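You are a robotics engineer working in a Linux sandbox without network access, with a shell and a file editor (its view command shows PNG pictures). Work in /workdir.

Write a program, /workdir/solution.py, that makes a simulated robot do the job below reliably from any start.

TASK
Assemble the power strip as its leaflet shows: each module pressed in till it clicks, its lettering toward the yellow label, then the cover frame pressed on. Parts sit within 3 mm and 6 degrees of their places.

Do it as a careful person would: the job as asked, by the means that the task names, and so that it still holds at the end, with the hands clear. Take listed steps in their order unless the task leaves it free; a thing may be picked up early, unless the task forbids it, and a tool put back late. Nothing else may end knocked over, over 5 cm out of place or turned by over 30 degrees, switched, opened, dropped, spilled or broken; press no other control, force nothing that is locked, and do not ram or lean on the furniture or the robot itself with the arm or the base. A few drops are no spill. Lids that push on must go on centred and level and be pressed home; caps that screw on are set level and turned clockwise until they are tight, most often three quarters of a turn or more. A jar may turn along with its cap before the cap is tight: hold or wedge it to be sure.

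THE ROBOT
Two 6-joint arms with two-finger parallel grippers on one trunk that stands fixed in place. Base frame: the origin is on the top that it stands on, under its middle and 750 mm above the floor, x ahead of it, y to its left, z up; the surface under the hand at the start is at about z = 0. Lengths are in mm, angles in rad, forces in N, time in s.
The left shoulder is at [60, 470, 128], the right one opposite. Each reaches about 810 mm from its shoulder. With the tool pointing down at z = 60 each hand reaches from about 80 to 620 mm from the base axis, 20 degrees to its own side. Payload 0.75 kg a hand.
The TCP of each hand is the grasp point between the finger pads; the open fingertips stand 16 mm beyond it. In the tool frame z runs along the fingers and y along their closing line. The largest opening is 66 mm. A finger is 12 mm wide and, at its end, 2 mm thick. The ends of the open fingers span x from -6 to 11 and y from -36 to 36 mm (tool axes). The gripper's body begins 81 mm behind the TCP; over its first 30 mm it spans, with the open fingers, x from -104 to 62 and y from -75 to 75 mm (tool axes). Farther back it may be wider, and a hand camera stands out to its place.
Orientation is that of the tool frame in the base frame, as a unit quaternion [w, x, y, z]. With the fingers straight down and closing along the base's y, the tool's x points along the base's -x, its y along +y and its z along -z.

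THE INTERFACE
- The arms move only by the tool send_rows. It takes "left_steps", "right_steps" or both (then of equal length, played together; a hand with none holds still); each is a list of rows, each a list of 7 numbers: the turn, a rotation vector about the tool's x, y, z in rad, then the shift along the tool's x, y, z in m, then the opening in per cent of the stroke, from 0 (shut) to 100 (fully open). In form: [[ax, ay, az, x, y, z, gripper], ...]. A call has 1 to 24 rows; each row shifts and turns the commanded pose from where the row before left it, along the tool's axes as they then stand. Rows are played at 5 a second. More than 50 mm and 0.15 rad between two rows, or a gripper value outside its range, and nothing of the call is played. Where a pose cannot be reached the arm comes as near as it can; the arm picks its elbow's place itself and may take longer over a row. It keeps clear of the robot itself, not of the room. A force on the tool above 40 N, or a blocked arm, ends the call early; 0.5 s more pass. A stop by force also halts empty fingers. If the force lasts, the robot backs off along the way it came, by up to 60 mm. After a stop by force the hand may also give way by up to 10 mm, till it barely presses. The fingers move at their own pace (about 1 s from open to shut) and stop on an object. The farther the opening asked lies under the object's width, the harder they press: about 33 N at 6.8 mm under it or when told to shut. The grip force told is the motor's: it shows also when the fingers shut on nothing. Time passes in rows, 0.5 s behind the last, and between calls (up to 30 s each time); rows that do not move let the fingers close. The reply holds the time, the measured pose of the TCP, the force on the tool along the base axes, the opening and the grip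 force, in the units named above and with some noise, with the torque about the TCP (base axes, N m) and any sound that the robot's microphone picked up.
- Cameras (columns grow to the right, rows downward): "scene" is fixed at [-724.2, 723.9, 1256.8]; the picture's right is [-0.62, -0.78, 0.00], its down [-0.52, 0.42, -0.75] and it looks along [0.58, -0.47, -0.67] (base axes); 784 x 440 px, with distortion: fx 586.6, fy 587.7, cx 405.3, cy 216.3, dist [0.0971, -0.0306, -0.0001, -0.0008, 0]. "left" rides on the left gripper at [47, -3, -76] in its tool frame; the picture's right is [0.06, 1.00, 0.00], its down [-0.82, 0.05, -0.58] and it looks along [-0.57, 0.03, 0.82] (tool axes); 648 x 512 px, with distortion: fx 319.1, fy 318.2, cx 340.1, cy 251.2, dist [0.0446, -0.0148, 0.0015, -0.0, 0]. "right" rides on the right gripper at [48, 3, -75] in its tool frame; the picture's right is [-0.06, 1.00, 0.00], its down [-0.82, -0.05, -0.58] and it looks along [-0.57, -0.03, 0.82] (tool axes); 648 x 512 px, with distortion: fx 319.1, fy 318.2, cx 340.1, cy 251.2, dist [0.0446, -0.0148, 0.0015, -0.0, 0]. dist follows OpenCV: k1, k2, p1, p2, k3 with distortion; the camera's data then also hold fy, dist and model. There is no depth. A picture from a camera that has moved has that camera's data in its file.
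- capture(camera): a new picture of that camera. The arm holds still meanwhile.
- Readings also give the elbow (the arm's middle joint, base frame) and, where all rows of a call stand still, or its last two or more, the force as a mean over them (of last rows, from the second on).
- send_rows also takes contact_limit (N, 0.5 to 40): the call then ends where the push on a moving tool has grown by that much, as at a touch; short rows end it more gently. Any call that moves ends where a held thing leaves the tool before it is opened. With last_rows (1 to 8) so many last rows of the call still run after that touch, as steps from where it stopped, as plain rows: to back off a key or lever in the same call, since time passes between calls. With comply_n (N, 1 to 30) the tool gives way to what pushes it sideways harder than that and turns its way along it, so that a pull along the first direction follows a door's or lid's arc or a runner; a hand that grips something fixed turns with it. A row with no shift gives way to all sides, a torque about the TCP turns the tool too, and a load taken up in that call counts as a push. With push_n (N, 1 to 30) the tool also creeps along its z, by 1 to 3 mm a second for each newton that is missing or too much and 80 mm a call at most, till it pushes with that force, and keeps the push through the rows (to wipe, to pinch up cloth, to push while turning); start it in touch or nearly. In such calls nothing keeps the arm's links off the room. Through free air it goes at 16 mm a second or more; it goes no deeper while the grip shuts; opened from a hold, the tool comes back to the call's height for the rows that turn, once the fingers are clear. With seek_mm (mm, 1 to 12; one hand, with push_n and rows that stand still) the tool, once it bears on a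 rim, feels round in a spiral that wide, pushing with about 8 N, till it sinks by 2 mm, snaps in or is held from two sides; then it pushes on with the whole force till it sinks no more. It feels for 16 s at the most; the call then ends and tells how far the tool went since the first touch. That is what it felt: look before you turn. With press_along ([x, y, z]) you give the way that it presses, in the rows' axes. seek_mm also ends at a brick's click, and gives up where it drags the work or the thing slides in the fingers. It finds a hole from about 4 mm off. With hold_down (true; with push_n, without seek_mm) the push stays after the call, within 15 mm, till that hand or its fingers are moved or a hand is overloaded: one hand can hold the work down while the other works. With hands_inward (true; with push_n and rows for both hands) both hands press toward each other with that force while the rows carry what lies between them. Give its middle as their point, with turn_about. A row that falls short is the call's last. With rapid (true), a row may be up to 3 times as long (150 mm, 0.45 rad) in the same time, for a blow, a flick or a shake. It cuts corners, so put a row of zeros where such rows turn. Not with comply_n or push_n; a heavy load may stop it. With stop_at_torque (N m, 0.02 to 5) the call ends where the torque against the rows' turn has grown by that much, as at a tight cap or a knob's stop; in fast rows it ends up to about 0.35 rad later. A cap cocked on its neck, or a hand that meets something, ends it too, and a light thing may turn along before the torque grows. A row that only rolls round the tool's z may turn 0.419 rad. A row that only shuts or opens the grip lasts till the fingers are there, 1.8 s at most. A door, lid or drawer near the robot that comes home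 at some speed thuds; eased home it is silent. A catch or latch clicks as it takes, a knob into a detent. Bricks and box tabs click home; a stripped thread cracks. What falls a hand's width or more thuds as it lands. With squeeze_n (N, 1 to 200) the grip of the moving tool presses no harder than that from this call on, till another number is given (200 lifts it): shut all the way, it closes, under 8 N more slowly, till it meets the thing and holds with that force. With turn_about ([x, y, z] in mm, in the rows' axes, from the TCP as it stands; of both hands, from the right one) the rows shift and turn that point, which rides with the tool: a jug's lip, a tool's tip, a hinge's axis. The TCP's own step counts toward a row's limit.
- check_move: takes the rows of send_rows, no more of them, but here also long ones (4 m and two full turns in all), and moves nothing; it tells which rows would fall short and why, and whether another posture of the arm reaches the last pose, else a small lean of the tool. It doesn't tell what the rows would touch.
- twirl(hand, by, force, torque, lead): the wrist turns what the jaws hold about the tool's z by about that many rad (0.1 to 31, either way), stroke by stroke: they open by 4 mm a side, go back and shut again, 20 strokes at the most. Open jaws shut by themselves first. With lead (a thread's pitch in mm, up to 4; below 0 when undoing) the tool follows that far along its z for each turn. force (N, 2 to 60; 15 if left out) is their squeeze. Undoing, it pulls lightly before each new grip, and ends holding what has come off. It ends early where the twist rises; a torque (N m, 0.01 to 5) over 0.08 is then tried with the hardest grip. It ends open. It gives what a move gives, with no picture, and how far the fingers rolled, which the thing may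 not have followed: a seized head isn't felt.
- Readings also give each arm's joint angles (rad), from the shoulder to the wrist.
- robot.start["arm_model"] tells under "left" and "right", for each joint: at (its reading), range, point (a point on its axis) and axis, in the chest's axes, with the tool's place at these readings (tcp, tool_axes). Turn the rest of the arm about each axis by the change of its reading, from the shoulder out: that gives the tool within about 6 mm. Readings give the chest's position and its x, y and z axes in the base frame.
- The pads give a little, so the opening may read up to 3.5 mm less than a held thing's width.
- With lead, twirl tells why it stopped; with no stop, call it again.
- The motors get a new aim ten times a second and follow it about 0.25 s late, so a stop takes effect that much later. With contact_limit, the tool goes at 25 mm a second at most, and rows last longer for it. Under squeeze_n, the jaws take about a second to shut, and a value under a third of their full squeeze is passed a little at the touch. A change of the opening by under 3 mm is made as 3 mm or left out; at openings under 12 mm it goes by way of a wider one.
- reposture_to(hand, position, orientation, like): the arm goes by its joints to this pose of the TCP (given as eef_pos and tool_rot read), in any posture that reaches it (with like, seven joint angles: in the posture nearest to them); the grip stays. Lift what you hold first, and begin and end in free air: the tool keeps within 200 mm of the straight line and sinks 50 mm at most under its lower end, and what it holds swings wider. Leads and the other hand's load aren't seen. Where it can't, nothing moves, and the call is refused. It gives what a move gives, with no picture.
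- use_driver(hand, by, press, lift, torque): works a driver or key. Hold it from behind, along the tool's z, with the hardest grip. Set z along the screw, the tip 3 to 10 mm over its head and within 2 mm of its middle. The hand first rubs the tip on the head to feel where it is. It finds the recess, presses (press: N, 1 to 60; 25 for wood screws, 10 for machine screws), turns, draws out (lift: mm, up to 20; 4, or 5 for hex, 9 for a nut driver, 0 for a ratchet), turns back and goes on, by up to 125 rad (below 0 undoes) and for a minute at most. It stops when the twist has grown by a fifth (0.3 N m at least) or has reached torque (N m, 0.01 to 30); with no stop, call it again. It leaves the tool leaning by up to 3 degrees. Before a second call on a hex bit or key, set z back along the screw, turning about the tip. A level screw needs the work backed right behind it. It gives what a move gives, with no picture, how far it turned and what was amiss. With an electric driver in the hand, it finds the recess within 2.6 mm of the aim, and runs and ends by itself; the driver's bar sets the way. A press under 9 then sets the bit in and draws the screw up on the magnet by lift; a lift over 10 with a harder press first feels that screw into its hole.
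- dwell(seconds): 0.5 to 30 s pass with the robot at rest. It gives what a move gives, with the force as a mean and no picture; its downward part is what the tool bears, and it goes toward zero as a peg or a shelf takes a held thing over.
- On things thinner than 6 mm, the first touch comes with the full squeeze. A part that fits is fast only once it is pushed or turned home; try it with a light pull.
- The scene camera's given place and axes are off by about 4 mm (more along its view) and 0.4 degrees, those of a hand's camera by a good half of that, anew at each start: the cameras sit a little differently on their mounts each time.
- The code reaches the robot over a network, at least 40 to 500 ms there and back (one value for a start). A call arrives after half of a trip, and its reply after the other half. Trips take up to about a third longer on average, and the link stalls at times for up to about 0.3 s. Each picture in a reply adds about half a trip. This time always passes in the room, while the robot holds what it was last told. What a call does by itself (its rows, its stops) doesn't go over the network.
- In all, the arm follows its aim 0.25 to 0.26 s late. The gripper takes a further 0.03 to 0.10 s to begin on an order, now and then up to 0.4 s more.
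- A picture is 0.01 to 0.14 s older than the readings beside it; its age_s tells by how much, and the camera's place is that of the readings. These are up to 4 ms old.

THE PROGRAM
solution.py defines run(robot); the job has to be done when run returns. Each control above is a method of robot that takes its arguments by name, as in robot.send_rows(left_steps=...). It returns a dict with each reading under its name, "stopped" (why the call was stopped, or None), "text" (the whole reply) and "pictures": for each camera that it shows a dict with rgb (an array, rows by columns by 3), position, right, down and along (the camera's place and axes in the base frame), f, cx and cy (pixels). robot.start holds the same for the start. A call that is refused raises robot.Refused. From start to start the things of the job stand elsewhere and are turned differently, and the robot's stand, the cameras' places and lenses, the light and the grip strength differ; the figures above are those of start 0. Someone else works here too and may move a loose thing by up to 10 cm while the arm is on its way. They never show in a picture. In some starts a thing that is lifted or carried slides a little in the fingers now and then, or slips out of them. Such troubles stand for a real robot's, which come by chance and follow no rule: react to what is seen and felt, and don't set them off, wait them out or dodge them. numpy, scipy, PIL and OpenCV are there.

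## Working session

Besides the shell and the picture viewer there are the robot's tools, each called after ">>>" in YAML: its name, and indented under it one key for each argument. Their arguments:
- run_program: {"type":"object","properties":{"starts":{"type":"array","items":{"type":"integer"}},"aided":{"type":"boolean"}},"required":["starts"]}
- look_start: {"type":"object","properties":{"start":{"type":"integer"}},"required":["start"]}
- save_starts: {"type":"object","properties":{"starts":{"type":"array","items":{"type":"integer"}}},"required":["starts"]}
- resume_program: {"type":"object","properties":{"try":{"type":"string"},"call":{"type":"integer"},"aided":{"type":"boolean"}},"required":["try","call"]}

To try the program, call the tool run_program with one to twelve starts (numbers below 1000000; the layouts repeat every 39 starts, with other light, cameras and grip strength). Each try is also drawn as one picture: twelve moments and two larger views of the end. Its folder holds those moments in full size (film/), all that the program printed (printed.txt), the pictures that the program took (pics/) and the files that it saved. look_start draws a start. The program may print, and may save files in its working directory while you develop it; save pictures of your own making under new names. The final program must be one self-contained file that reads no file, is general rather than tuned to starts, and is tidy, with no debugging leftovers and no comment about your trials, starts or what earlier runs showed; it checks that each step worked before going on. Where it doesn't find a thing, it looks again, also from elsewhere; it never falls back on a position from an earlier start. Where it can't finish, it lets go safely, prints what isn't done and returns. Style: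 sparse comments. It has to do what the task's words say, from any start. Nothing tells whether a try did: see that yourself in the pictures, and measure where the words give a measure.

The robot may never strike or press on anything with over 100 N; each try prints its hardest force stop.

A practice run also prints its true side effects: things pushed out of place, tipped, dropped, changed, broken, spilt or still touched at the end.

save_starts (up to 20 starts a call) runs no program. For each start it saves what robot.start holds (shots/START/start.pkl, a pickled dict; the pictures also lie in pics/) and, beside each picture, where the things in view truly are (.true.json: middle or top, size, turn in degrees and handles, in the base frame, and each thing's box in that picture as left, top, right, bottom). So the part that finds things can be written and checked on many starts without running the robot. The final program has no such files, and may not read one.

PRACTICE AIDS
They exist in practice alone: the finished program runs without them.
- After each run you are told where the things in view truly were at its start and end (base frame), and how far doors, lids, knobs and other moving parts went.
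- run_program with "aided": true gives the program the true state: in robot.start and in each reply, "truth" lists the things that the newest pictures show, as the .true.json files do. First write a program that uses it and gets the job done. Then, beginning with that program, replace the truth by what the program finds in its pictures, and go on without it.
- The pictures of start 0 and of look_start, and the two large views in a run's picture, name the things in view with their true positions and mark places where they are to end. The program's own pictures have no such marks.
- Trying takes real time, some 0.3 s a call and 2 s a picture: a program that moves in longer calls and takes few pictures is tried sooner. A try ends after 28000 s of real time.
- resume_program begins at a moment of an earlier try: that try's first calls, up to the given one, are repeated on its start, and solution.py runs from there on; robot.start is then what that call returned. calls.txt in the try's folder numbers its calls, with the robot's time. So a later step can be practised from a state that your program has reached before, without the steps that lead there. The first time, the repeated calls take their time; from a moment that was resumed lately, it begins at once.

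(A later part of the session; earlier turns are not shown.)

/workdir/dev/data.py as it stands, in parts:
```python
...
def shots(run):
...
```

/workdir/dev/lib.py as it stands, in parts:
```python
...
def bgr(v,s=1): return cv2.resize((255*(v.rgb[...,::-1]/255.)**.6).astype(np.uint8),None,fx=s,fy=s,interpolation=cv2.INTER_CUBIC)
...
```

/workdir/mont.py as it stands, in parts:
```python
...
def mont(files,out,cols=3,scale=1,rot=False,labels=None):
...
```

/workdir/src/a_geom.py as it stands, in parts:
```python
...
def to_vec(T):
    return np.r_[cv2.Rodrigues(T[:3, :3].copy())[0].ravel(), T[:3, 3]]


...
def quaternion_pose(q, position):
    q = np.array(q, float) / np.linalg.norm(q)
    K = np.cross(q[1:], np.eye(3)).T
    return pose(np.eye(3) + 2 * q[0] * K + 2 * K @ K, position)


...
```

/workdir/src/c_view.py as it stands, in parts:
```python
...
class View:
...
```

```bash
cd /workdir; cat src/c_view.py; cat dev/base.py dev/data.py dev/lib.py mont.py
```

```text
class Fit:
    """A part's pose in the camera's frame, its information matrix and the share of edges found."""

    def __init__(self, seen, information, quality, count):
        self.seen, self.information, self.quality, self.count = seen, information, quality, count


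class View:
    def __init__(self, picture):
        self.rgb = np.asarray(picture['rgb'])
        self.focal = np.array([picture['f'], picture.get('fy', picture['f'])], float)
        self.centre = np.array([picture['cx'], picture['cy']], float)
        self.dist = np.array(picture.get('dist', np.zeros(5)), float)
        u, _, v = np.linalg.svd(np.c_[picture['right'], picture['down'], picture['along']])
        self.read = pose(u @ v, picture['position'])
        self.height, self.width = self.rgb.shape[:2]
        self.image = cv2.GaussianBlur(np.sqrt(self.rgb.astype(np.float32) / 255 + 0.02), (0, 0), 0.7)
        self.noise = np.median(np.linalg.norm(np.diff(self.image[::4], axis=1), axis=2))
        self.mask = np.zeros((self.height, self.width), np.uint8)

    def project(self, points):
        xy = points[..., :2] / np.maximum(points[..., 2:], 1)
        x, y = xy[..., 0], xy[..., 1]
        r = np.minimum(x * x + y * y, 2.2)
        k1, k2, p1, p2, k3 = self.dist
        g = 1 + r * (k1 + r * (k2 + r * k3))
        return np.stack([x * g + 2 * p1 * x * y + p2 * (r + 2 * x * x),
                         y * g + p1 * (r + 2 * y * y) + 2 * p2 * x * y], -1) * self.focal + self.centre

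    def rays(self, pixels):
        flat = (np.array(pixels, float).reshape(-1, 1, 2) - self.centre) / self.focal
        flat = cv2.undistortPoints(flat, np.eye(3), self.dist).reshape(-1, 2)
        return np.c_[flat, np.ones(len(flat))]

    def onto_plane(self, camera, pixels, height):
        d = self.rays(pixels) @ camera[:3, :3].T
        return camera[:3, 3] + d * ((height - camera[2, 3]) / np.minimum(d[:, 2], -0.02))[:, None]

    @staticmethod
    def sample(image, pixels):
        grid = pixels.astype(np.float32).reshape(len(pixels), -1, 2)
        values = cv2.remap(image, grid, None, cv2.INTER_LINEAR, borderMode=cv2.BORDER_REPLICATE)
        return values.reshape(pixels.shape[:-1] + image.shape[2:])

    def shows(self, points):
        """Which points (camera frame) lie in the picture and clear of the fingers."""
        p = self.project(points)
        limit = np.array([self.width - 1, self.height - 1])
        inside = ((p > 3) & (p < limit - 3)).all(-1) & (points[..., 2] > 20)
        p = np.clip(p, 0, limit).astype(int)
        return inside & (self.mask[p[..., 1], p[..., 0]] == 0)

    def mask_fingers(self, tool, gap):
        for side in (-1, 1):
            f = finger_outline(gap, side)
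            near, far, far_end, near_end = self.project(apply(tool, f))
            outline = [near, far, far_end, far + (far_end - far) * 3, (self.centre[0] + side * 900, 1200),
                       near + (near_end - near) * 4, near_end]
            cv2.fillPoly(self.mask, [np.round(outline).astype(np.int32)], 1)
        self.mask = cv2.dilate(self.mask, np.ones((9, 9), np.uint8))

    def visible(self, model, seen, others):
        """others: boxes (pose in the camera's frame, size) that may hide the model."""
        points = apply(seen, model.points)
        ok = model.facing(inv(seen)[:3, 3]) & self.shows(points)
        for box, size in others:
            half = np.array(size) / 2
            ok &= ~behind(inv(box)[:3, 3], apply(inv(box), points), np.array([[-half, half]]))
        return np.flatnonzero(ok)

    def profiles(self, model, seen, index, reach):
        """Edge strength across each model point, in steps of half a pixel."""
        points = model.points[index]
        at = self.project(apply(seen, points))
        along = self.project(apply(seen, points + model.along[index])) - at
        density = np.minimum(np.linalg.norm(along, axis=1) * model.step / 4, 1)
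        along /= np.linalg.norm(along, axis=1)[:, None] + 1e-9
        normal = np.c_[-along[:, 1], along[:, 0]]
        darker = np.sign(((self.project(apply(seen, points + model.dark[index])) - at) * normal).sum(1))
        offsets = np.arange(-reach - 1, reach + 1.1, 0.5)
        grid = (at[:, None, None] + offsets[:, None, None] * normal[:, None, None]
                + np.array([-1.5, 0, 1.5])[:, None] * along[:, None, None])
        line = self.sample(self.image, grid).mean(2)
        step = line[:, 2:] - line[:, :-2]
        strength = np.linalg.norm(step, axis=2) * (step.sum(2) * darker[:, None] <= 0)
        return at, normal, offsets[1:-1], strength, density

    def jacobian(self, seen, points, normal):
        p = apply(seen, points)
        n = normal * self.focal / p[:, 2:]
        g = np.c_[n, -(n * p[:, :2]).sum(1) / p[:, 2]] @ seen[:3, :3]
        return np.c_[np.cross(points, g), g]

    def search(self, model, seen, others, reach, axis):
        """The best of a grid of shifts, turns about one of the model's axes, and distances."""
        index = self.visible(model, seen, others)
        if len(index) < 12:
            return seen
        index = index[::1 + len(index) // 200]
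        at, normal, offsets, strength, _ = self.profiles(model, seen, index, reach + 10)
        around = cv2.blur(strength, (15, 1))
        score = cv2.blur(strength / (strength + around + 2 * self.noise + 0.005), (3, 1))
        pivot = model.points[index].mean(0)
        J = self.jacobian(seen, model.points[index], normal) @ adjoint(shift(*pivot))
        centre = apply(seen, pivot)
        moves = np.zeros((6, 4))
        moves[3:, :3] = seen[:3, :3].T @ np.c_[np.eye(3)[:, :2] * centre[2] / self.focal, centre]
        moves[axis, 3] = 1
        moves[:, 2:] /= np.percentile(abs(J @ moves[:, 2:]), 90, axis=0) + 1e-6
        slide, bend = np.arange(-reach, reach + 0.1, 1 + reach // 12), np.linspace(-1, 1, 5) * min(reach / 2, 5)
        grid = np.stack(np.meshgrid(slide, slide, bend, bend), -1).reshape(-1, 4).astype(np.float32)
        column = np.rint((grid @ (J @ moves).T.astype(np.float32) - offsets[0]) * 2).astype(np.int32)
        total = score[np.arange(len(index)), np.clip(column, 0, len(offsets) - 1)].mean(1)
        best = grid[np.argmax(total - 0.01 * (grid ** 2).sum(1) / reach ** 2)]
        return seen @ shift(*pivot) @ from_vec(moves @ best) @ shift(*-pivot)

    def track(self, model, seen, covariance, reach=0, others=(), axis=2):
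        """Fit the model's edges, starting up to reach pixels away from them."""
        start, prior = seen, np.linalg.inv(covariance)
        if reach:
            seen = self.search(model, seen, others, reach, axis)
        for radius in (4, 3, 2, 2):
            index = self.visible(model, seen, others)
            if len(index) < 12:
                return Fit(seen, np.zeros((6, 6)), 0.0, len(index))
            at, normal, offsets, strength, density = self.profiles(model, seen, index, radius)
            left, middle, right = strength[:, :-2], strength[:, 1:-1], strength[:, 2:]
            merit = ((middle >= left) & (middle > right)) * np.sqrt(np.minimum(middle, 0.06)) \
                * np.exp(-(offsets[1:-1] / radius) ** 2)
            peak = np.arange(len(index)), merit.argmax(1)
            a, b, c = left[peak], middle[peak], right[peak]
            found = offsets[1:-1][peak[1]] + 0.25 * np.clip((a - c) / np.minimum(a - 2 * b + c, -1e-9), -1, 1)
            trust = np.clip((b - 1.5 * self.noise - 0.003) / 0.025, 0, 1) * (merit[peak] > 0)
            target, points, scale = at + found[:, None] * normal, model.points[index], radius / 4
            for _ in range(3):
                error = ((target - self.project(apply(seen, points))) * normal).sum(1)
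                J = self.jacobian(seen, points, normal)
                weight = 0.3 * density * trust / (scale ** 2 + error ** 2)
                information = J.T @ (J * weight[:, None])
                gradient = J.T @ (weight * error) - prior @ to_vec(inv(start) @ seen)
                seen = seen @ from_vec(np.linalg.solve(information + prior, gradient))
        return Fit(seen, information, np.mean((abs(error) < 1) & (trust > 0.1)), len(index))

    def face_match(self, kind, seen):
        """How well the module's face shows its marks there (0 to 1); None if that face is out of sight."""
        x, y, z = np.array(SIZE[kind]) / 2
        gx, gy = np.meshgrid(np.arange(2 - x, x - 1.9, 0.5), np.arange(2 - y, y - 1.9, 0.5))
        points = apply(seen, np.stack([gx, gy, np.full_like(gx, z)], -1))
        centre, shown = apply(seen, (0, 0, z)), self.shows(points)
        mm_per_pixel = centre[2] / self.focal[0]
        slant = -centre @ seen[:3, 2] / np.linalg.norm(centre)
        if slant < 0.25 or mm_per_pixel / slant > 2.5 or shown.mean() < 0.75:
            return None
        marks = np.zeros(gx.shape, np.float32)
        for x0, x1, y0, y1, shade, _ in MARKS[kind]:
            marks[(gx >= x0) & (gx <= x1) & (gy >= y0) & (gy <= y1)] = shade
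        grey = self.sample(self.image, self.project(points)).mean(2)
        a, b = (cv2.GaussianBlur(m, (0, 0), s) - cv2.GaussianBlur(m, (0, 0), 12)
                for m, s in ((grey / grey.mean(), 2), (marks, np.hypot(2, 2.5 * mm_per_pixel / slant))))
        a, b = a[shown], b[shown]
        return float(np.mean(a * b) / (b.std() * np.hypot(a.std(), 0.02)))

import numpy as np, pickle, time, cv2
from scipy.spatial.transform import Rotation as Rot
def qR(q): return Rot.from_quat([q[1],q[2],q[3],q[0]]).as_matrix()
def rz(a): return Rot.from_euler('z',a,degrees=True).as_matrix()
def ry(a): return Rot.from_euler('y',a,degrees=True).as_matrix()
def rx(a): return Rot.from_euler('x',a,degrees=True).as_matrix()
def down(yaw,tilt=0,roll=0): return rz(yaw)@np.diag([-1.,1,-1])@ry(tilt)@rx(roll)
SH={'left':np.array([60.,470,128]),'right':np.array([60.,-470,128])}
def ik(h,p,R):
    w=np.array(p)-199.7*R[:,2]-SH[h]
    a=np.arctan2(w[1],w[0]); r=np.hypot(w[0],w[1]); d=np.linalg.norm(w)
    L1,L2=305.9,300.
    if d>=L1+L2: return None
    e=np.arccos((d*d-L1*L1-L2*L2)/(2*L1*L2))
    u=np.arctan2(r,w[2])-np.arctan2(L2*np.sin(e),L1+L2*np.cos(e))
    M=(rz(np.degrees(a))@ry(np.degrees(u+e))).T@R
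    q5=np.arccos(M[2,2]); q4=np.arctan2(M[1,2],M[0,2]); q6=np.arctan2(M[2,1],-M[2,0])
    s=1 if h=='right' else -1
    return np.array([s*a,u-0.196,0,e+0.196,s*q4,q5,s*q6])
class Dev:
    def __init__(s,robot):
        s.r=robot; st=robot.start; s.LOG=[]
        s.cmd={h:[np.array(st[h+'_eef_pos']),qR(st[h+'_tool_rot'])] for h in('left','right')}
        s.last=st; s.log('start',st); s.g={'left':100,'right':100}
    def log(s,tag,r):
        r=dict(r)
        if r.get('pictures'):
            r['pictures']={c:{k:(cv2.imencode('.png',v)[1] if k=='rgb' else v) for k,v in p.items()} for c,p in r['pictures'].items()}
        s.LOG.append((tag,r,{h:(c[0].copy(),c[1].copy()) for h,c in s.cmd.items()}))
    def move(s,h,p=None,R=None,g=None,hold=0,step=35,n=1,pr=False,**kw):
        p0,R0=s.cmd[h]
        p=p0 if p is None else np.array(p,float); R=R0 if R is None else R
        g=s.g[h] if g is None else g; s.g[h]=g
        rv=Rot.from_matrix(R0.T@R).as_rotvec()
        n=max(n,int(np.ceil(max(np.linalg.norm(p-p0)/step,np.linalg.norm(rv)/0.14))))
        rows=[];Rk=R0
        for k in range(n):
            rows.append([*(rv/n),*(Rk.T@(p-p0)/n/1000),g]); Rk=Rk@Rot.from_rotvec(rv/n).as_matrix()
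        rows+=[[0]*6+[g]]*hold
        while rows:
            r=s.r.send_rows(**{h+'_steps':[[float(x) for x in w] for w in rows[:24]]},**kw); rows=rows[24:]
        s.cmd[h]=[p,R]; s.last=r
        q=np.array(r[h+'_eef_pos']); e=np.degrees(Rot.from_matrix(qR(r[h+'_tool_rot'])@R.T).as_rotvec())
        if pr or r['stopped']: print(h,p.round(1),'err',(q-p).round(1),e.round(1),'F',r[h+'_force'],'gap',r[h+'_finger_gap'],r[h+'_grip_force'],r['stopped'],r['time_s'],[l for l in r['text'].split('\n') if not l.startswith(('left','right','chest','time_s'))])
        s.log('move',r)
        return r
    def cap(s,h):
        r=s.r.capture(camera=h); s.log('cap',r); return r
    def save(s): pickle.dump(s.LOG,open('log.pkl','wb'))
import sys,pickle,cv2,numpy as np
sys.path.insert(0,'/workdir/dev')
from base import *
def shots(run):
    L=pickle.load(open(f'/workdir/runs/{run}/log.pkl','rb')); out=[]; last=None; prev=None; truth={}
    for tag,r,c in L:
        if 'left_eef_pos' in r: prev=last or r; last=r
        for t in r.get('truth',[]): truth[(t['name'],tuple(t['centre']))]=t
        if tag=='cap':
            for h,p in r['pictures'].items():
                p=dict(p); p['rgb']=cv2.imdecode(p['rgb'],1)
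                out.append(dict(hand=h,pic=p,read=last,prev=prev,cmd=c,truth=r.get('truth')))
    return out,list(truth.values())
import sys,glob,pickle
exec(''.join(open(f).read() for f in sorted(glob.glob('/workdir/src/[a-z]_*.py'))))
sys.path.insert(0,'/workdir'); sys.path.insert(0,'/workdir/dev')
from mont import mont
from data import shots
np.set_printoptions(precision=2,suppress=True,linewidth=170)
def bgr(v,s=1): return cv2.resize((255*(v.rgb[...,::-1]/255.)**.6).astype(np.uint8),None,fx=s,fy=s,interpolation=cv2.INTER_CUBIC)
def draw(v,model,seen,im=None,s=1,col=(0,0,255),others=()):
    if im is None: im=bgr(v,s)
    i=v.visible(model,seen,others)
    for x,y in (v.project(apply(seen,model.points[i]))+.5)*s-.5: cv2.circle(im,(int(round(x)),int(round(y))),1 if s>1.5 else 0,col,-1)
    return im
def tpose(t):
    T=shift(*t['centre'])@turn('z',t['yaw'])
    return T@turn('y',90) if t['tilt'] else T
def kind(t):
    return {'st':'housing','wh':'white','or':'orange','bl':'blue','co':'cover','po':'leaflet'}.get(t['name'][:2])
import sys,cv2,numpy as np
def mont(files,out,cols=3,scale=1,rot=False,labels=None):
    ims=[]
    for i,f in enumerate(files):
        im=cv2.imread(f) if isinstance(f,str) else f.copy()
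        if rot: im=im[::-1,::-1].copy()
        if scale!=1: im=cv2.resize(im,None,fx=scale,fy=scale,interpolation=cv2.INTER_AREA if scale<1 else cv2.INTER_CUBIC)
        lab=labels[i] if labels else (f[-28:] if isinstance(f,str) else str(i))
        cv2.putText(im,str(lab),(3,14),0,0.45,(0,255,255),1)
        ims.append(im)
    h=max(i.shape[0] for i in ims); w=max(i.shape[1] for i in ims)
    rows=(len(ims)+cols-1)//cols
    M=np.zeros((rows*h,cols*w,3),np.uint8)
    for k,im in enumerate(ims):
        M[k//cols*h:k//cols*h+im.shape[0],k%cols*w:k%cols*w+im.shape[1]]=im
    cv2.imwrite(out,M)
```

```bash
cd /workdir; cat solution.py | tail -40; cat tab.py; python tab.py | head -60; cat dev/t4.py | head -40
```

```text
    def __init__(s,robot):
        s.r=robot; st=robot.start; s.LOG=[]
        s.cmd={h:[np.array(st[h+'_eef_pos']),qR(st[h+'_tool_rot'])] for h in('left','right')}
        s.last=st; s.log('start',st); s.g={'left':100,'right':100}
    def log(s,tag,r):
        r=dict(r)
        if r.get('pictures'):
            r['pictures']={c:{k:(cv2.imencode('.png',v)[1] if k=='rgb' else v) for k,v in p.items()} for c,p in r['pictures'].items()}
        s.LOG.append((tag,r,{h:(c[0].copy(),c[1].copy()) for h,c in s.cmd.items()}))
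    def move(s,h,p=None,R=None,g=None,hold=0,step=35,n=1,pr=False,**kw):
        p0,R0=s.cmd[h]
        p=p0 if p is None else np.array(p,float); R=R0 if R is None else R
        g=s.g[h] if g is None else g; s.g[h]=g
        rv=Rot.from_matrix(R0.T@R).as_rotvec()
        n=max(n,int(np.ceil(max(np.linalg.norm(p-p0)/step,np.linalg.norm(rv)/0.14))))
        rows=[];Rk=R0
        for k in range(n):
            rows.append([*(rv/n),*(Rk.T@(p-p0)/n/1000),g]); Rk=Rk@Rot.from_rotvec(rv/n).as_matrix()
        rows+=[[0]*6+[g]]*hold
        while rows:
            r=s.r.send_rows(**{h+'_steps':[[float(x) for x in w] for w in rows[:24]]},**kw); rows=rows[24:]
        s.cmd[h]=[p,R]; s.last=r
        q=np.array(r[h+'_eef_pos']); e=np.degrees(Rot.from_matrix(qR(r[h+'_tool_rot'])@R.T).as_rotvec())
        if pr or r['stopped']: print(h,p.round(1),'err',(q-p).round(1),e.round(1),'F',r[h+'_force'],'gap',r[h+'_finger_gap'],r[h+'_grip_force'],r['stopped'],r['time_s'],[l for l in r['text'].split('\n') if not l.startswith(('left','right','chest','time_s'))])
        s.log('move',r)
        return r
    def cap(s,h):
        r=s.r.capture(camera=h); s.log('cap',r); return r
    def save(s): pickle.dump(s.LOG,open('log.pkl','wb'))
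def run(robot):
    D=Dev(robot)
    for h,sg in (('left',1),('right',-1)): D.move(h,[230,sg*400,320],down(0))
    D.cap('scene')
    for h,sg in (('left',1),('right',-1)):
        for x,y,yaw,tilt in ((250,360,0,33),(200,270,-75,30),(240,130,-130,25),(220,140,-20,28),(180,120,40,10)):
            D.move(h,[x,sg*y,315],down(sg*yaw,tilt),hold=1,pr=False); D.cap(h)
            q=ik(h,*D.cmd[h]); e=np.array(D.last[h+'_eef_pos'])-D.cmd[h][0]
            if np.abs(e).max()>12: print(h,x,y,q,e)
        D.move(h,[230,sg*400,320],down(0))
    D.save()
import json,pickle
import numpy as np
for s in range(40):
    T={}
    for c in ['scene','left','right']:
        for t in json.load(open(f'shots/{s}/pics/000_{c}.true.json'))['things']:
            T[(t['name'],tuple(t.get('centre',())))]=t
    d=pickle.load(open(f'shots/{s}/start.pkl','rb'))
    p=d['pictures']['scene']
    print(s,'cam',p['position'].round(),p['f'],'L',d['left_eef_pos'],'R',d['right_eef_pos'], d['arm_model']['left']['point'][1][:2])
    o=''
    for t in T.values():
        if 'size' not in t: o+=' ?'+str(t); continue
        c=[int(x) for x in t['centre']]
        o+=' %s(%d,%d|%d%s)'%(t['name'][:2],c[0],c[1],t['yaw'],'' if t['tilt']==0 else ' t%d z%d'%(t['tilt'],t['foot_top_z'][1]))
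        if t['name'][:2] in('st','co') and t['size'][0]!=248: o+=str(t['size'])
    print('   ',o)
0 cam [-724.  724. 1257.] 586.6 L [287.9, -8.4, 216.0] R [366.1, -344.2, 269.6] [60.0, 470.0]
     st(139,-113|-5) wh(237,94|100) wh(245,-213|-148) or(358,-285|-88) wh(146,132|-102) bl(432,-206|90 t90 z21) bl(149,-3|10 t90 z21) co(346,-51|-99) po(529,83|-86)
1 cam [-297.  560.  670.] 531.0 L [344.8, 71.4, 215.7] R [319.4, -149.7, 238.3] [60.0, 470.0]
     st(248,-54|-86) wh(142,327|-6) wh(487,-341|144) or(206,-415|167) wh(146,39|-80) bl(171,-184|-42 t90 z21) bl(292,266|6 t90 z21) co(345,-31|-92) po(526,-21|-88)
2 cam [-362. -661.  656.] 586.6 L [302.0, 183.1, 259.9] R [339.1, -96.8, 217.0] [60.0, 470.0]
     st(108,-3|82) wh(198,-34|97) wh(274,-119|146) or(445,-364|29) wh(198,172|109) bl(132,-337|-175 t90 z21) bl(240,104|-106 t90 z21) co(377,-24|-94) po(529,100|-90) ?{'name': 'tea towel', 'centre': [446.0, 465.0, 3.0], 'corners': [[571.0, 364.0, 1.0], [572.0, 560.0, 9.0], [320.0, 565.0, 1.0], [322.0, 366.0, 1.0]], 'top_z': 16.0, 'own_corners': [[320.0, 565.0, 1.0], [319.0, 559.0, 3.0], [327.0, 560.0, 4.0], [330.0, 563.0, 7.0]], 'lies_open': 0.26}
3 cam [-377.  524.  780.] 560.1 L [318.4, 270.8, 303.7] R [288.8, 0.9, 215.8] [60.0, 470.0]
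     st(91,110|7) wh(181,254|136) wh(-4,-203|140) or(340,-192|-159) wh(13,280|45) bl(96,-129|-60 t90 z21) bl(199,-146|16 t90 z21) co(267,-35|-90) po(429,100|-90) ?{'name': 'tea towel', 'centre': [346.0, 465.0, 3.0], 'corners': [[471.0, 364.0, 1.0], [472.0, 560.0, 9.0], [220.0, 565.0, 1.0], [222.0, 366.0, 1.0]], 'top_z': 16.0, 'own_corners': [[220.0, 565.0, 1.0], [219.0, 559.0, 3.0], [227.0, 560.0, 4.0], [230.0, 563.0, 7.0]], 'lies_open': 0.26}
4 cam [-360. -567.  701.] 586.6 L [342.3, 83.4, 215.5] R [342.2, -239.0, 250.8] [60.0, 470.0]
     st(253,-29|-81) wh(119,-109|-75) wh(159,-277|-21) or(314,-206|19) wh(114,0|-60) bl(376,-331|-148 t90 z21) bl(317,180|60 t90 z21) co(363,-14|-88) po(529,100|-90)
5 cam [-245. -540.  692.] 517.1 L [453.3, 383.1, 217.6] R [346.0, -68.9, 216.3] [60.0, 470.0]
     st(202,23|69) wh(300,366|0) wh(142,-256|-78) or(-26,-175|-172) wh(141,254|39) bl(232,-161|140 t90 z21) bl(249,237|39 t90 z21) co(322,2|-90) ?{'name': 'tea towel', 'centre': [396.0, 515.0, 3.0], 'corners': [[521.0, 414.0, 1.0], [522.0, 610.0, 9.0], [270.0, 615.0, 1.0], [272.0, 416.0, 1.0]], 'top_z': 16.0, 'own_corners': [[270.0, 615.0, 1.0], [269.0, 609.0, 3.0], [277.0, 610.0, 4.0], [280.0, 613.0, 7.0]], 'lies_open': 0.26} po(479,122|-86) us(716,-76|-111 t180 z92) us(719,-186|-90 t180 z92)
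6 cam [-207.  457.  851.] 586.6 L [380.3, 363.0, 289.7] R [289.0, 1.0, 215.9] [60.0, 470.0]
     st(200,53|118) wh(58,177|118) wh(244,-217|116) or(128,-117|164) wh(235,223|-77) bl(410,-255|-168 t90 z21) bl(305,260|-130 t90 z21) co(364,49|90) po(529,200|-90) ?{'name': 'tea towel', 'centre': [446.0, 565.0, 3.0], 'corners': [[571.0, 464.0, 1.0], [572.0, 660.0, 9.0], [320.0, 665.0, 1.0], [322.0, 466.0, 1.0]], 'top_z': 16.0, 'own_corners': [[320.0, 665.0, 1.0], [319.0, 659.0, 3.0], [327.0, 660.0, 4.0], [330.0, 663.0, 7.0]], 'lies_open': 0.26}
7 cam [-270.  503.  861.] 586.6 L [341.5, 428.6, 263.2] R [288.5, 7.5, 215.3] [60.0, 470.0]
     st(113,175|-100) wh(214,262|1) wh(214,55|24) or(303,-175|-23) wh(219,175|104) bl(298,-260|152 t90 z21) bl(196,-63|108 t90 z21) co(320,20|-90) po(466,151|-90) ?{'name': 'tea towel', 'centre': [396.0, 515.0, 3.0], 'corners': [[521.0, 414.0, 1.0], [522.0, 610.0, 9.0], [270.0, 615.0, 1.0], [272.0, 416.0, 1.0]], 'top_z': 16.0, 'own_corners': [[270.0, 615.0, 1.0], [269.0, 609.0, 3.0], [277.0, 610.0, 4.0], [280.0, 613.0, 7.0]], 'lies_open': 0.26}
8 cam [-410. -589.  594.] 586.6 L [321.5, 144.8, 241.7] R [339.1, -97.8, 239.3] [60.0, 470.0]
     st(231,-97|-86) wh(119,-171|8) wh(120,-9|-40) or(316,-321|176) wh(253,145|179) bl(178,-323|1 t90 z21) bl(164,146|-150 t90 z21) co(320,-80|-90) po(467,66|-90) ?{'name': 'tea towel', 'centre': [396.0, 415.0, 3.0], 'corners': [[521.0, 314.0, 1.0], [522.0, 510.0, 9.0], [270.0, 515.0, 1.0], [272.0, 316.0, 1.0]], 'top_z': 16.0, 'own_corners': [[270.0, 515.0, 1.0], [269.0, 509.0, 3.0], [277.0, 510.0, 4.0], [280.0, 513.0, 7.0]], 'lies_open': 0.26} us(716,-176|-111 t180 z92)
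9 cam [-419.  449.  663.] 586.6 L [361.6, 208.2, 216.7] R [341.4, -89.0, 215.6] [60.0, 470.0]
     st(176,-21|-84) wh(79,-166|-115) wh(163,-220|36) or(273,-229|-41) wh(161,231|138) bl(100,-330|-62 t90 z21) bl(56,83|37 t90 z21) co(269,123|-93) po(431,103|-87) ?{'name': 'tea towel', 'centre': [346.0, 515.0, 3.0], 'corners': [[471.0, 414.0, 1.0], [472.0, 610.0, 9.0], [220.0, 615.0, 1.0], [222.0, 416.0, 1.0]], 'top_z': 16.0, 'own_corners': [[220.0, 615.0, 1.0], [219.0, 609.0, 3.0], [227.0, 610.0, 4.0], [230.0, 613.0, 7.0]], 'lies_open': 0.26} us(669,-186|-90 t180 z92) pi(679,-307|-90 t180 z92)
10 cam [-111.   92. 1002.] 522.4 L [336.9, 102.4, 217.2] R [382.8, -234.3, 217.5] [60.0, 470.0]
     st(144,-42|81) wh(130,150|-134) wh(102,-328|69) or(483,-224|4) wh(272,202|57) bl(281,-290|-35 t90 z21) bl(201,165|169 t90 z21) co(291,-46|-97) po(529,100|-90) us(769,-236|-90 t180 z92) us(766,-126|-111 t180 z92) ?{'name': 'tea towel', 'centre': [446.0, 465.0, 3.0], 'corners': [[571.0, 364.0, 1.0], [572.0, 560.0, 9.0], [320.0, 565.0, 1.0], [322.0, 366.0, 1.0]], 'top_z': 16.0, 'own_corners': [[320.0, 565.0, 1.0], [319.0, 559.0, 3.0], [327.0, 560.0, 4.0], [330.0, 563.0, 7.0]], 'lies_open': 0.26} pi(779,-357|-90 t180 z92)
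11 cam [-113.  -78.  994.] 539.8 L [347.4, 58.9, 216.1] R [347.5, -230.8, 218.3] [60.0, 470.0]
     st(163,-233|170) wh(192,143|130) wh(266,-344|-104) or(130,-45|4) wh(290,276|-134) bl(450,-275|-180 t90 z21) bl(355,191|105 t90 z21) co(280,5|-89) po(529,76|-87)
12 cam [-365. -502.  743.] 586.6 L [395.2, 469.5, 203.3] R [297.1, -294.6, 329.5] [60.0, 470.0]
     st(272,-32|-79) wh(85,-69|-5) wh(175,-334|-103) or(174,-264|56) wh(97,27|174) bl(457,-284|-93 t90 z21) bl(145,-125|-98 t90 z21) co(379,-108|-90) ?{'name': 'tea towel', 'centre': [446.0, 415.0, 3.0], 'corners': [[571.0, 314.0, 1.0], [572.0, 510.0, 9.0], [319.0, 515.0, 1.0], [322.0, 316.0, 1.0]], 'top_z': 16.0, 'own_corners': [[319.0, 515.0, 1.0], [319.0, 509.0, 3.0], [327.0, 510.0, 4.0], [330.0, 513.0, 7.0]], 'lies_open': 0.26}
13 cam [-223.  823. 1097.] 586.6 L [310.6, 167.6, 240.7] R [331.7, -120.5, 217.0] [60.0, 470.0]
     st(200,-48|54) wh(349,333|-172) wh(326,-215|-6) or(411,-320|30) wh(266,243|-176) bl(209,-235|129 t90 z21) bl(111,155|121 t90 z21) co(356,-13|-90) po(523,66|-92) ?{'name': 'tea towel', 'centre': [446.0, 465.0, 3.0], 'corners': [[571.0, 364.0, 1.0], [572.0, 560.0, 9.0], [320.0, 565.0, 1.0], [322.0, 366.0, 1.0]], 'top_z': 16.0, 'own_corners': [[320.0, 565.0, 1.0], [319.0, 559.0, 3.0], [327.0, 560.0, 4.0], [330.0, 563.0, 7.0]], 'lies_open': 0.26}
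14 cam [-378.  482.  664.] 561.3 L [323.1, 139.4, 217.0] R [322.0, -145.1, 254.7] [60.0, 470.0]
     st(169,-44|109) wh(332,200|-66) wh(258,-419|-168) or(433,-309|-2) wh(226,352|145) bl(409,-240|29 t90 z21) bl(232,154|111 t90 z21) co(351,-70|-88) po(520,90|-89) ?{'name': 'tea towel', 'centre': [446.0, 465.0, 3.0], 'corners': [[571.0, 364.0, 1.0], [572.0, 560.0, 9.0], [320.0, 565.0, 1.0], [322.0, 366.0, 1.0]], 'top_z': 16.0, 'own_corners': [[320.0, 565.0, 1.0], [319.0, 559.0, 3.0], [327.0, 560.0, 4.0], [330.0, 563.0, 7.0]], 'lies_open': 0.26}
15 cam [-362.  690. 1488.] 586.6 L [288.5, -4.7, 215.9] R [264.1, -324.5, 342.0] [60.0, 470.0]
     st(190,-165|-75) wh(222,86|12) wh(222,-437|-142) or(364,-295|-149) wh(153,126|-105) bl(33,-86|118 t90 z21) bl(214,165|-6 t90 z21) co(334,-78|-91) po(483,42|-89)
16 cam [-364.  629.  619.] 586.6 L [328.5, 126.2, 216.0] R [324.3, -137.5, 216.7] [60.0, 470.0]
     st(278,-26|-90) wh(276,293|-13) wh(92,2|-103) or(306,-224|-124) wh(179,-73|-56) bl(450,-269|124 t90 z21) bl(303,156|-18 t90 z21) co(370,-30|-90) po(532,86|-88) ?{'name': 'tea towel', 'centre': [446.0, 465.0, 3.0], 'corners': [[571.0, 364.0, 1.0], [572.0, 560.0, 9.0], [320.0, 565.0, 1.0], [322.0, 366.0, 1.0]], 'top_z': 16.0, 'own_corners': [[320.0, 565.0, 1.0], [319.0, 559.0, 3.0], [327.0, 560.0, 4.0], [330.0, 563.0, 7.0]], 'lies_open': 0.26}
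17 cam [-296. -470.  694.] 586.6 L [326.9, 260.3, 276.2] R [351.3, -36.7, 215.6] [60.0, 470.0]
     st(154,55|-114) wh(248,248|60) wh(361,-190|114) or(445,-199|81) wh(311,322|-109) bl(190,-123|156 t90 z21) bl(324,231|135 t90 z21) co(342,-1|-83) po(522,90|-91) ?{'name': 'tea towel', 'centre': [446.0, 465.0, 3.0], 'corners': [[571.0, 364.0, 1.0], [572.0, 560.0, 9.0], [320.0, 565.0, 1.0], [322.0, 366.0, 1.0]], 'top_z': 16.0, 'own_corners': [[320.0, 565.0, 1.0], [319.0, 559.0, 3.0], [327.0, 560.0, 4.0], [330.0, 563.0, 7.0]], 'lies_open': 0.26} us(766,-126|-111 t180 z92)
18 cam [-118.  592.  872.] 586.6 L [360.9, 430.2, 255.3] R [288.9, -8.3, 215.6] [60.0, 470.0]
     st(191,71|26) wh(108,277|61) wh(189,-60|26) or(450,-252|145) wh(366,128|173) bl(267,-187|151 t90 z21) bl(273,295|-171 t90 z21) co(383,-83|-88) ?{'name': 'tea towel', 'centre': [446.0, 465.0, 3.0], 'corners': [[571.0, 364.0, 1.0], [572.0, 560.0, 9.0], [320.0, 565.0, 1.0], [322.0, 366.0, 1.0]], 'top_z': 16.0, 'own_corners': [[320.0, 565.0, 1.0], [319.0, 559.0, 3.0], [327.0, 560.0, 4.0], [330.0, 563.0, 7.0]], 'lies_open': 0.26} po(535,89|-90)
19 cam [-431. -902.  805.] 586.6 L [345.7, 70.1, 216.4] R [341.8, -238.5, 218.7] [60.0, 470.0]
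     st(168,-128|-92) wh(187,75|159) wh(374,-302|-120) wh(328,105|-3) bl(282,-224|49 t90 z21) bl(374,219|87 t90 z21) co(340,-59|69) po(527,97|-91)
20 cam [-689. -976. 1201.] 586.6 L [339.3, 244.4, 251.9] R [345.8, -71.0, 214.9] [60.0, 470.0]
     st(275,61|-96) wh(184,-18|-94) wh(456,-267|63) or(115,-42|-67) wh(121,85|-126) bl(137,-113|-32 t90 z21) bl(197,234|25 t90 z21) co(364,70|-89) po(521,178|-90) ?{'name': 'tea towel', 'centre': [446.0, 565.0, 3.0], 'corners': [[571.0, 464.0, 1.0], [572.0, 660.0, 9.0], [319.0, 665.0, 1.0], [322.0, 466.0, 1.0]], 'top_z': 16.0, 'own_corners': [[319.0, 665.0, 1.0], [319.0, 659.0, 3.0], [327.0, 660.0, 4.0], [330.0, 663.0, 7.0]], 'lies_open': 0.26}
21 cam [-552. -902.  825.] 586.6 L [310.9, 399.3, 292.3] R [395.4, -469.7, 203.2] [60.0, 470.0]
     st(165,127|-46) wh(187,347|66) wh(246,-28|12) or(381,-19|169) wh(269,286|-125) bl(231,-201|150 t90 z21) bl(310,471|-28 t90 z21) co(374,231|-90) po(527,294|-89) ?{'name': 'tea towel', 'centre': [446.0, 665.0, 3.0], 'corners': [[571.0, 564.0, 1.0], [572.0, 760.0, 9.0], [319.0, 765.0, 1.0], [322.0, 566.0, 1.0]], 'top_z': 16.0, 'own_corners': [[319.0, 765.0, 1.0], [319.0, 759.0, 3.0], [327.0, 760.0, 4.0], [330.0, 763.0, 7.0]], 'lies_open': 0.26}
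22 cam [-372. -542. 1207.] 586.6 L [338.8, 244.6, 218.2] R [341.2, -88.8, 216.5] [60.0, 470.0]
     st(273,83|-81) wh(237,316|-125) wh(194,-128|1) or(270,-109|146) wh(366,118|-21) bl(253,-193|-6 t90 z21) bl(102,124|148 t90 z21) co(480,-168|118) po(529,200|-90) ?{'name': 'tea towel', 'centre': [446.0, 565.0, 3.0], 'corners': [[571.0, 464.0, 1.0], [572.0, 660.0, 9.0], [320.0, 665.0, 1.0], [322.0, 466.0, 1.0]], 'top_z': 16.0, 'own_corners': [[320.0, 665.0, 1.0], [319.0, 659.0, 3.0], [327.0, 660.0, 4.0], [330.0, 663.0, 7.0]], 'lies_open': 0.26}
23 cam [-449. 1045. 1315.] 586.6 L [308.6, 282.6, 295.8] R [288.6, -6.5, 215.8] [60.0, 470.0]
     st(280,122|-95) wh(181,364|-15) wh(146,-141|-172) or(249,-326|-168) wh(181,61|-173) bl(91,40|-119 t90 z21) bl(301,392|39 t90 z21) co(372,73|-88) po(529,200|-90) ?{'name': 'tea towel', 'centre': [446.0, 565.0, 3.0], 'corners': [[571.0, 464.0, 1.0], [572.0, 660.0, 9.0], [319.0, 665.0, 1.0], [322.0, 466.0, 1.0]], 'top_z': 16.0, 'own_corners': [[319.0, 665.0, 1.0], [319.0, 659.0, 3.0], [327.0, 660.0, 4.0], [330.0, 663.0, 7.0]], 'lies_open': 0.26}
24 cam [-241.  473.  755.] 526.1 L [337.5, 246.7, 238.2] R [341.7, -87.3, 216.6] [60.0, 470.0]
     st(273,2|97) wh(273,-179|-135) wh(286,-253|116) or(184,-361|-122) wh(259,362|111) bl(134,38|43 t90 z21) bl(344,171|29 t90 z21) co(370,-30|-90) po(515,105|-90) ?{'name': 'tea towel', 'centre': [446.0, 465.0, 3.0], 'corners': [[571.0, 364.0, 1.0], [572.0, 560.0, 9.0], [320.0, 565.0, 1.0], [322.0, 366.0, 1.0]], 'top_z': 16.0, 'own_corners': [[320.0, 565.0, 1.0], [319.0, 559.0, 3.0], [327.0, 560.0, 4.0], [330.0, 563.0, 7.0]], 'lies_open': 0.26}
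25 cam [-285.  641. 1062.] 586.6 L [291.5, 200.4, 305.2] R [346.2, -69.5, 215.3] [60.0, 470.0]
     st(229,10|-91) wh(194,254|-61) wh(467,-120|8) or(21,-95|79) wh(298,184|73) bl(355,-267|-41 t90 z21) bl(137,59|-99 t90 z21) co(315,6|-93) po(479,150|-90) us(716,-76|-111 t180 z92) us(719,-186|-90 t180 z92) ?{'name': 'tea towel', 'centre': [396.0, 515.0, 3.0], 'corners': [[521.0, 414.0, 1.0], [522.0, 610.0, 9.0], [270.0, 615.0, 1.0], [272.0, 416.0, 1.0]], 'top_z': 16.0, 'own_corners': [[270.0, 615.0, 1.0], [269.0, 609.0, 3.0], [277.0, 610.0, 4.0], [280.0, 613.0, 7.0]], 'lies_open': 0.26}
26 cam [-583. -928.  867.] 586.6 L [359.2, 453.6, 239.4] R [395.3, -469.6, 203.2] [60.0, 470.0]
     st(233,215|76) wh(65,-69|-6) wh(202,-25|56) or(199,-128|23) wh(82,280|27) bl(146,-270|172 t90 z21) bl(127,-87|90 t90 z21) co(335,-62|-90) ?{'name': 'tea towel', 'centre': [396.0, 465.0, 3.0], 'corners': [[521.0, 364.0, 1.0], [522.0, 560.0, 9.0], [269.0, 565.0, 1.0], [272.0, 366.0, 1.0]], 'top_z': 16.0, 'own_corners': [[269.0, 565.0, 1.0], [269.0, 559.0, 3.0], [277.0, 560.0, 4.0], [280.0, 563.0, 7.0]], 'lies_open': 0.26} pi(729,-357|-90 t180 z92) po(479,100|-90) us(719,-236|-90 t180 z92)
27 cam [-450. -563.  806.] 586.6 L [369.3, 390.5, 263.9] R [395.4, -470.5, 203.5] [60.0, 470.0]
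     st(44,209|-66) wh(202,22|77) wh(82,-87|-42) or(190,-88|149) wh(197,397|-14) bl(95,-15|-139 t90 z21) bl(164,105|-132 t90 z21) co(282,55|-94) po(462,231|-90) ?{'name': 'tea towel', 'centre': [396.0, 615.0, 3.0], 'corners': [[521.0, 514.0, 1.0], [522.0, 710.0, 9.0], [269.0, 715.0, 1.0], [272.0, 516.0, 1.0]], 'top_z': 16.0, 'own_corners': [[269.0, 715.0, 1.0], [269.0, 709.0, 3.0], [277.0, 710.0, 4.0], [280.0, 713.0, 7.0]], 'lies_open': 0.26} pi(729,-207|-90 t180 z92)
28 cam [-174.  634. 1096.] 586.6 L [302.9, 182.6, 266.4] R [335.0, -110.4, 217.0] [60.0, 470.0]
     st(185,-97|-171) wh(135,64|135) wh(214,76|-3) or(138,-317|130) wh(224,8|-71) bl(264,-187|-161 t90 z21) bl(169,197|142 t90 z21) co(377,-11|-91) po(524,61|-91) ?{'name': 'tea towel', 'centre': [446.0, 465.0, 3.0], 'corners': [[571.0, 364.0, 1.0], [572.0, 560.0, 9.0], [319.0, 565.0, 1.0], [322.0, 366.0, 1.0]], 'top_z': 16.0, 'own_corners': [[319.0, 565.0, 1.0], [319.0, 559.0, 3.0], [327.0, 560.0, 4.0], [330.0, 563.0, 7.0]], 'lies_open': 0.26}
29 cam [-119.  589. 1137.] 586.6 L [330.6, 121.8, 217.4] R [396.8, -251.6, 217.7] [60.0, 470.0]
     st(198,19|177) wh(131,142|-6) wh(158,-191|126) or(350,-401|57) wh(204,-79|-10) bl(347,-289|131 t90 z21) bl(277,120|-140 t90 z21) co(370,-80|-90) po(525,45|-88) ?{'name': 'tea towel', 'centre': [446.0, 415.0, 3.0], 'corners': [[571.0, 314.0, 1.0], [572.0, 510.0, 9.0], [320.0, 515.0, 1.0], [322.0, 316.0, 1.0]], 'top_z': 16.0, 'own_corners': [[320.0, 515.0, 1.0], [319.0, 509.0, 3.0], [327.0, 510.0, 4.0], [330.0, 513.0, 7.0]], 'lies_open': 0.26} us(769,-286|-90 t180 z92) us(766,-176|-111 t180 z92) pi(779,-407|-90 t180 z92)
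from data import *; from ef import *
np.set_printoptions(precision=2,suppress=True,linewidth=190)
res=pickle.load(open('fit2.pkl','rb'))
def joints(h,q):
    s=1 if h=='right' else -1; q=np.degrees([s*q[0],q[1],q[3],s*q[4],q[5],s*q[6]])
    R=rz(q[0]); p=SH[h].copy(); o=[(p,R[:,2]),(p,R[:,1])]
    R=R@ry(q[1]); p=p+R@[60,0,300]; o.append((p,R[:,1]))
    R=R@ry(q[2]); p=p+R@[0,0,300]; o.append((p,R[:,2]))
    R=R@rz(q[3]); o.append((p,R[:,1])); R=R@ry(q[4]); o.append((p,R[:,2])); R=R@rz(q[5])
    return o,T(R,p+R[:,2]*199.7)
if __name__=='__main__':
  for r in res:
    if r['run']=='005_start4':
        Tt=r['To']@inv(r['M'])@inv(r['Tc'])@r['Tt']
        print(r['hand'][0],r['i'],r['Tt'][:3,3].round(),'dp',Tt[:3,3]-r['Tt'][:3,3],'dR',np.degrees(Rot.from_matrix(Tt[:3,:3]@r['Tt'][:3,:3].T).as_rotvec()),r['q'][[0,1,3,4,5,6]],np.degrees(np.sqrt(np.diag(np.linalg.inv(r['H']))[:3])))Exception ignored on flushing sys.stdout:
BrokenPipeError: [Errno 32] Broken pipe
```

View /workdir/start0/pics/000_scene.png

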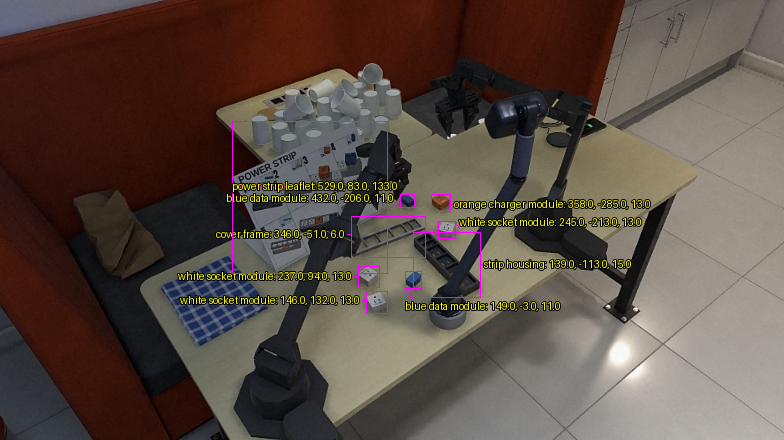

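```bash
cd /workdir; cat > dev/t9.py <<'E'
from lib import *
for run,out in (('007_start0','a'),('007_start25','b')):
    S,tr=shots(run)
    ims=[bgr(View(s['pic'])) for s in S if s['hand']!='scene']
    print([ (s['hand'][0],np.round(s['read'][s['hand']+'_eef_pos']).tolist()) for s in S if s['hand']!='scene'])
    mont(ims,f'/workdir/v/{out}.png',cols=4,scale=0.62)
print(tr[0]); print(S[1]['read']['text'])
E
cd dev; python t9.py
```

```text
[('l', [244.0, 372.0, 314.0]), ('l', [236.0, 358.0, 311.0]), ('l', [256.0, 354.0, 310.0]), ('l', [257.0, 332.0, 312.0]), ('l', [281.0, 308.0, 310.0]), ('r', [244.0, -368.0, 314.0]), ('r', [237.0, -355.0, 311.0]), ('r', [247.0, -353.0, 310.0]), ('r', [249.0, -331.0, 311.0]), ('r', [274.0, -311.0, 307.0])]
[('l', [245.0, 370.0, 313.0]), ('l', [236.0, 354.0, 310.0]), ('l', [246.0, 352.0, 310.0]), ('l', [248.0, 331.0, 310.0]), ('l', [273.0, 311.0, 308.0]), ('r', [243.0, -370.0, 315.0]), ('r', [234.0, -352.0, 310.0]), ('r', [254.0, -346.0, 310.0]), ('r', [252.0, -324.0, 311.0]), ('r', [276.0, -299.0, 309.0])]
{'name': 'strip housing', 'centre': [229.0, 10.0, 15.0], 'size': [248.0, 58.0, 30.0], 'yaw': -91.0, 'tilt': 0, 'foot_top_z': [0.0, 30.0]}
time_s: 6.3
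left_eef_pos: [244.9, 370.0, 313.1]
left_tool_rot: [-0.224, 0.001, 0.975, -0.004]
left_force: [-7.5, 2.0, -9.0]
left_wrist_torque: [-0.06, -0.37, 0.06]
left_finger_gap: 66.0
left_grip_force: 0.1
left_joint angles: [0.347, -0.211, 0.0, 1.585, 0.192, 2.185, 0.421]
left_elbow: [55.9, 472.2, 434.0]
left hand out of reach, approached as far as the arm can: row 5 (row 5: joint 5 at its end (1 is at the shoulder); short by 9.0 mm and 0.122 rad)
right_eef_pos: [229.2, -400.7, 320.5]
right_tool_rot: [0.003, 0.001, 1.0, 0.005]
right_force: [5.1, 2.8, 4.6]
right_wrist_torque: [0.0, -0.27, -0.03]
right_finger_gap: 66.0
right_grip_force: 0.1
right_joint angles: [0.379, -0.531, 0.0, 1.751, 0.01, 1.915, 0.384]
right_elbow: [-33.0, -506.9, 416.9]
left joints allow a turn about the tool's z of: [3.491, -2.618]
chest position: [-0.0, -0.1, 128.1]
chest axes: [[1.0, 0.0, 0.0], [0.0, 1.0, 0.0], [0.0, 0.0, 1.0]]
```

View /workdir/v/b.png

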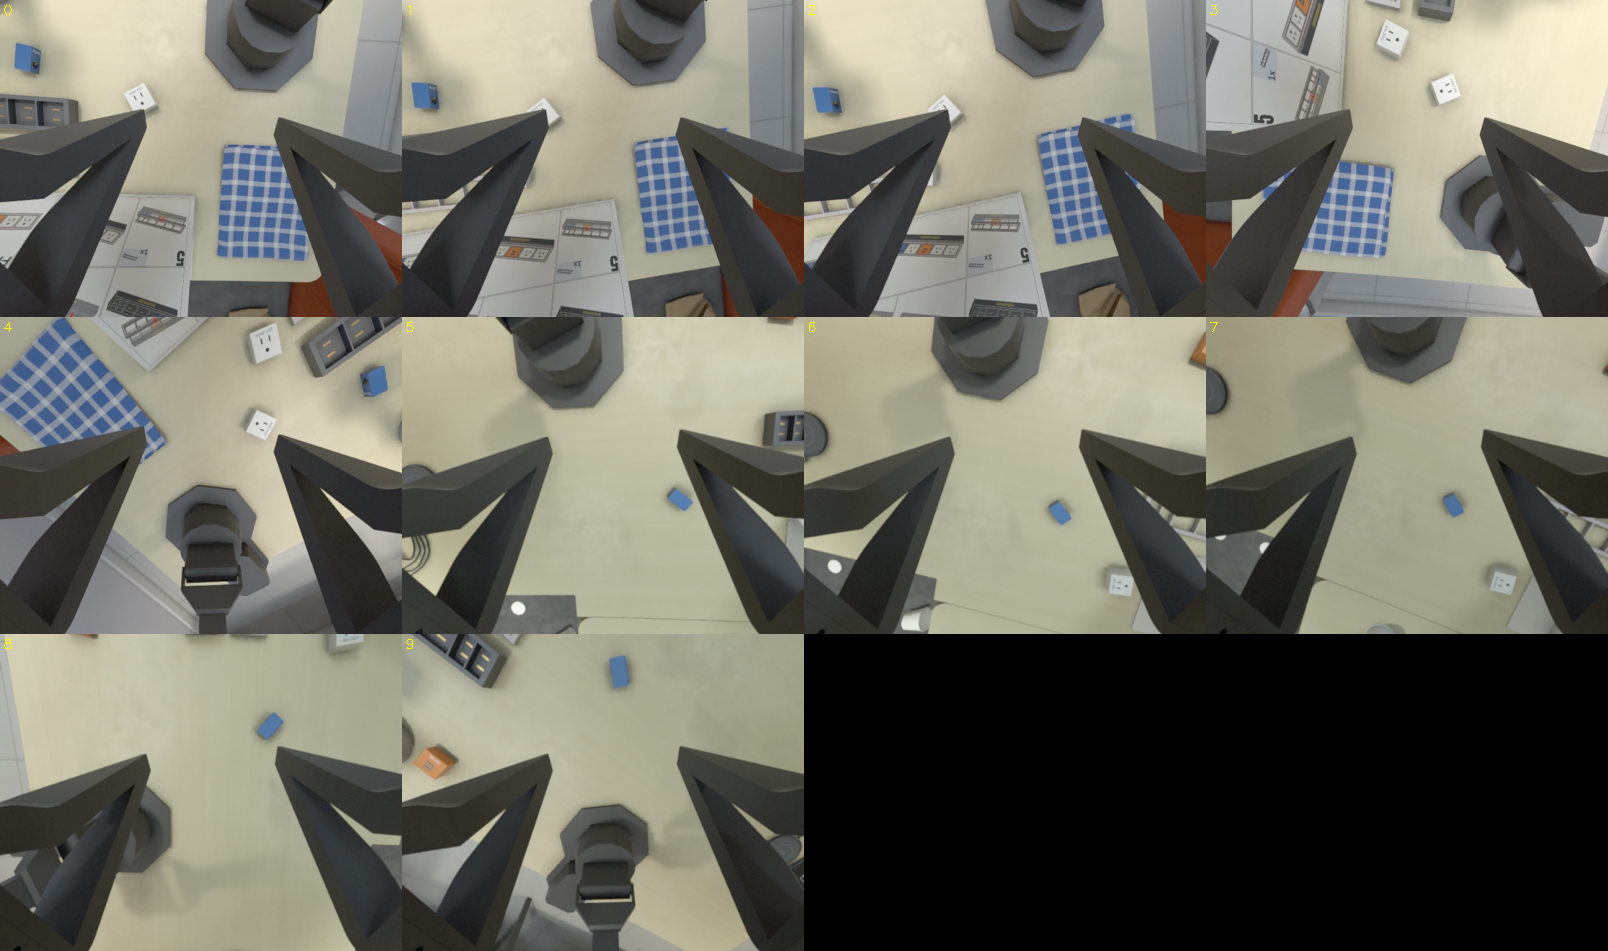

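```bash
cd /workdir; cat > dev/t10.py <<'E'
from lib import *
d=pickle.load(open('/workdir/shots/5/start.pkl','rb'))
print(d.keys()); 
for k,v in d['arm_model']['left'].items(): print(k,np.round(v,3).tolist())
print(d['arm_model']['right']['range'], d['arm_model']['right']['axis'])
print({k:(v if k!='rgb' else v.shape) for k,v in d['pictures']['left'].items()})
S,tr=shots('005_start4')
for s in S[6:20]:
    h=s['hand']; T=quaternion_pose(s['read'][h+'_tool_rot'],s['read'][h+'_eef_pos']); M=inv(T)@View(s['pic']).read
    print(to_vec(M)*[57.3,57.3,57.3,1,1,1])
E
cd dev; python t10.py; cat /workdir/shots/5/pics/000_scene.true.json | python -c "import json,sys; [print(t) for t in json.load(sys.stdin)['things'] if t['name'][:2] in ('po','co')]"
```

```text
dict_keys(['stopped', 'text', 'time_s', 'left_eef_pos', 'left_tool_rot', 'left_force', 'left_wrist_torque', 'left_finger_gap', 'left_grip_force', 'left_joint angles', 'left_elbow', 'right_eef_pos', 'right_tool_rot', 'right_force', 'right_wrist_torque', 'right_finger_gap', 'right_grip_force', 'right_joint angles', 'right_elbow', 'chest position', 'chest axes', 'pictures', 'arm_model'])
at [0.218, 0.157, 0.0, 1.406, -0.001, 1.594, 0.215]
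range [[-3.054, 3.054], [-1.815, 1.222], [0.0, 0.0], [0.035, 3.107], [-3.054, 3.054], [-1.833, 2.199], [-3.054, 3.054]]
point [[60.0, 470.0, -48.0], [60.0, 470.0, 0.0], [60.0, 470.0, 0.0], [163.1, 447.2, 287.1], [358.4, 404.0, 288.7], [456.0, 382.4, 289.5], [454.5, 382.8, 184.8]]
axis [[0.0, 0.0, -1.0], [0.216, 0.976, 0.0], [0.0, 0.0, 0.0], [0.216, 0.976, 0.0], [-0.976, 0.216, -0.008], [0.216, 0.976, 0.001], [0.014, -0.004, 1.0]]
{'name': 'cover frame', 'centre': [322.0, 2.0, 6.0], 'size': [248.0, 58.0, 12.0], 'yaw': -90.0, 'tilt': 0, 'foot_top_z': [0.0, 12.0], 'box': [467, 194, 574, 282]}
{'name': 'power strip leaflet', 'centre': [479.0, 122.0, 133.0], 'size': [420.0, 193.0, 265.0], 'yaw': -86.0, 'tilt': 0, 'foot_top_z': [0.0, 265.0], 'box': [445, 22, 681, 252]}Traceback (most recent call last):
  File "/workdir/dev/t10.py", line 4, in <module>
    for k,v in d['arm_model']['left'].items(): print(k,np.round(v,3).tolist())
                                                       ~~~~~~~~^^^^^
    return _wrapfunc(a, 'round', decimals=decimals, out=out)
    return _wrapit(obj, method, *args, **kwds)
    result = getattr(arr, method)(*args, **kwds)
numpy._core._exceptions._UFuncOutputCastingError: Cannot cast ufunc 'multiply' output from dtype('float64') to dtype('bool') with casting rule 'same_kind'
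```

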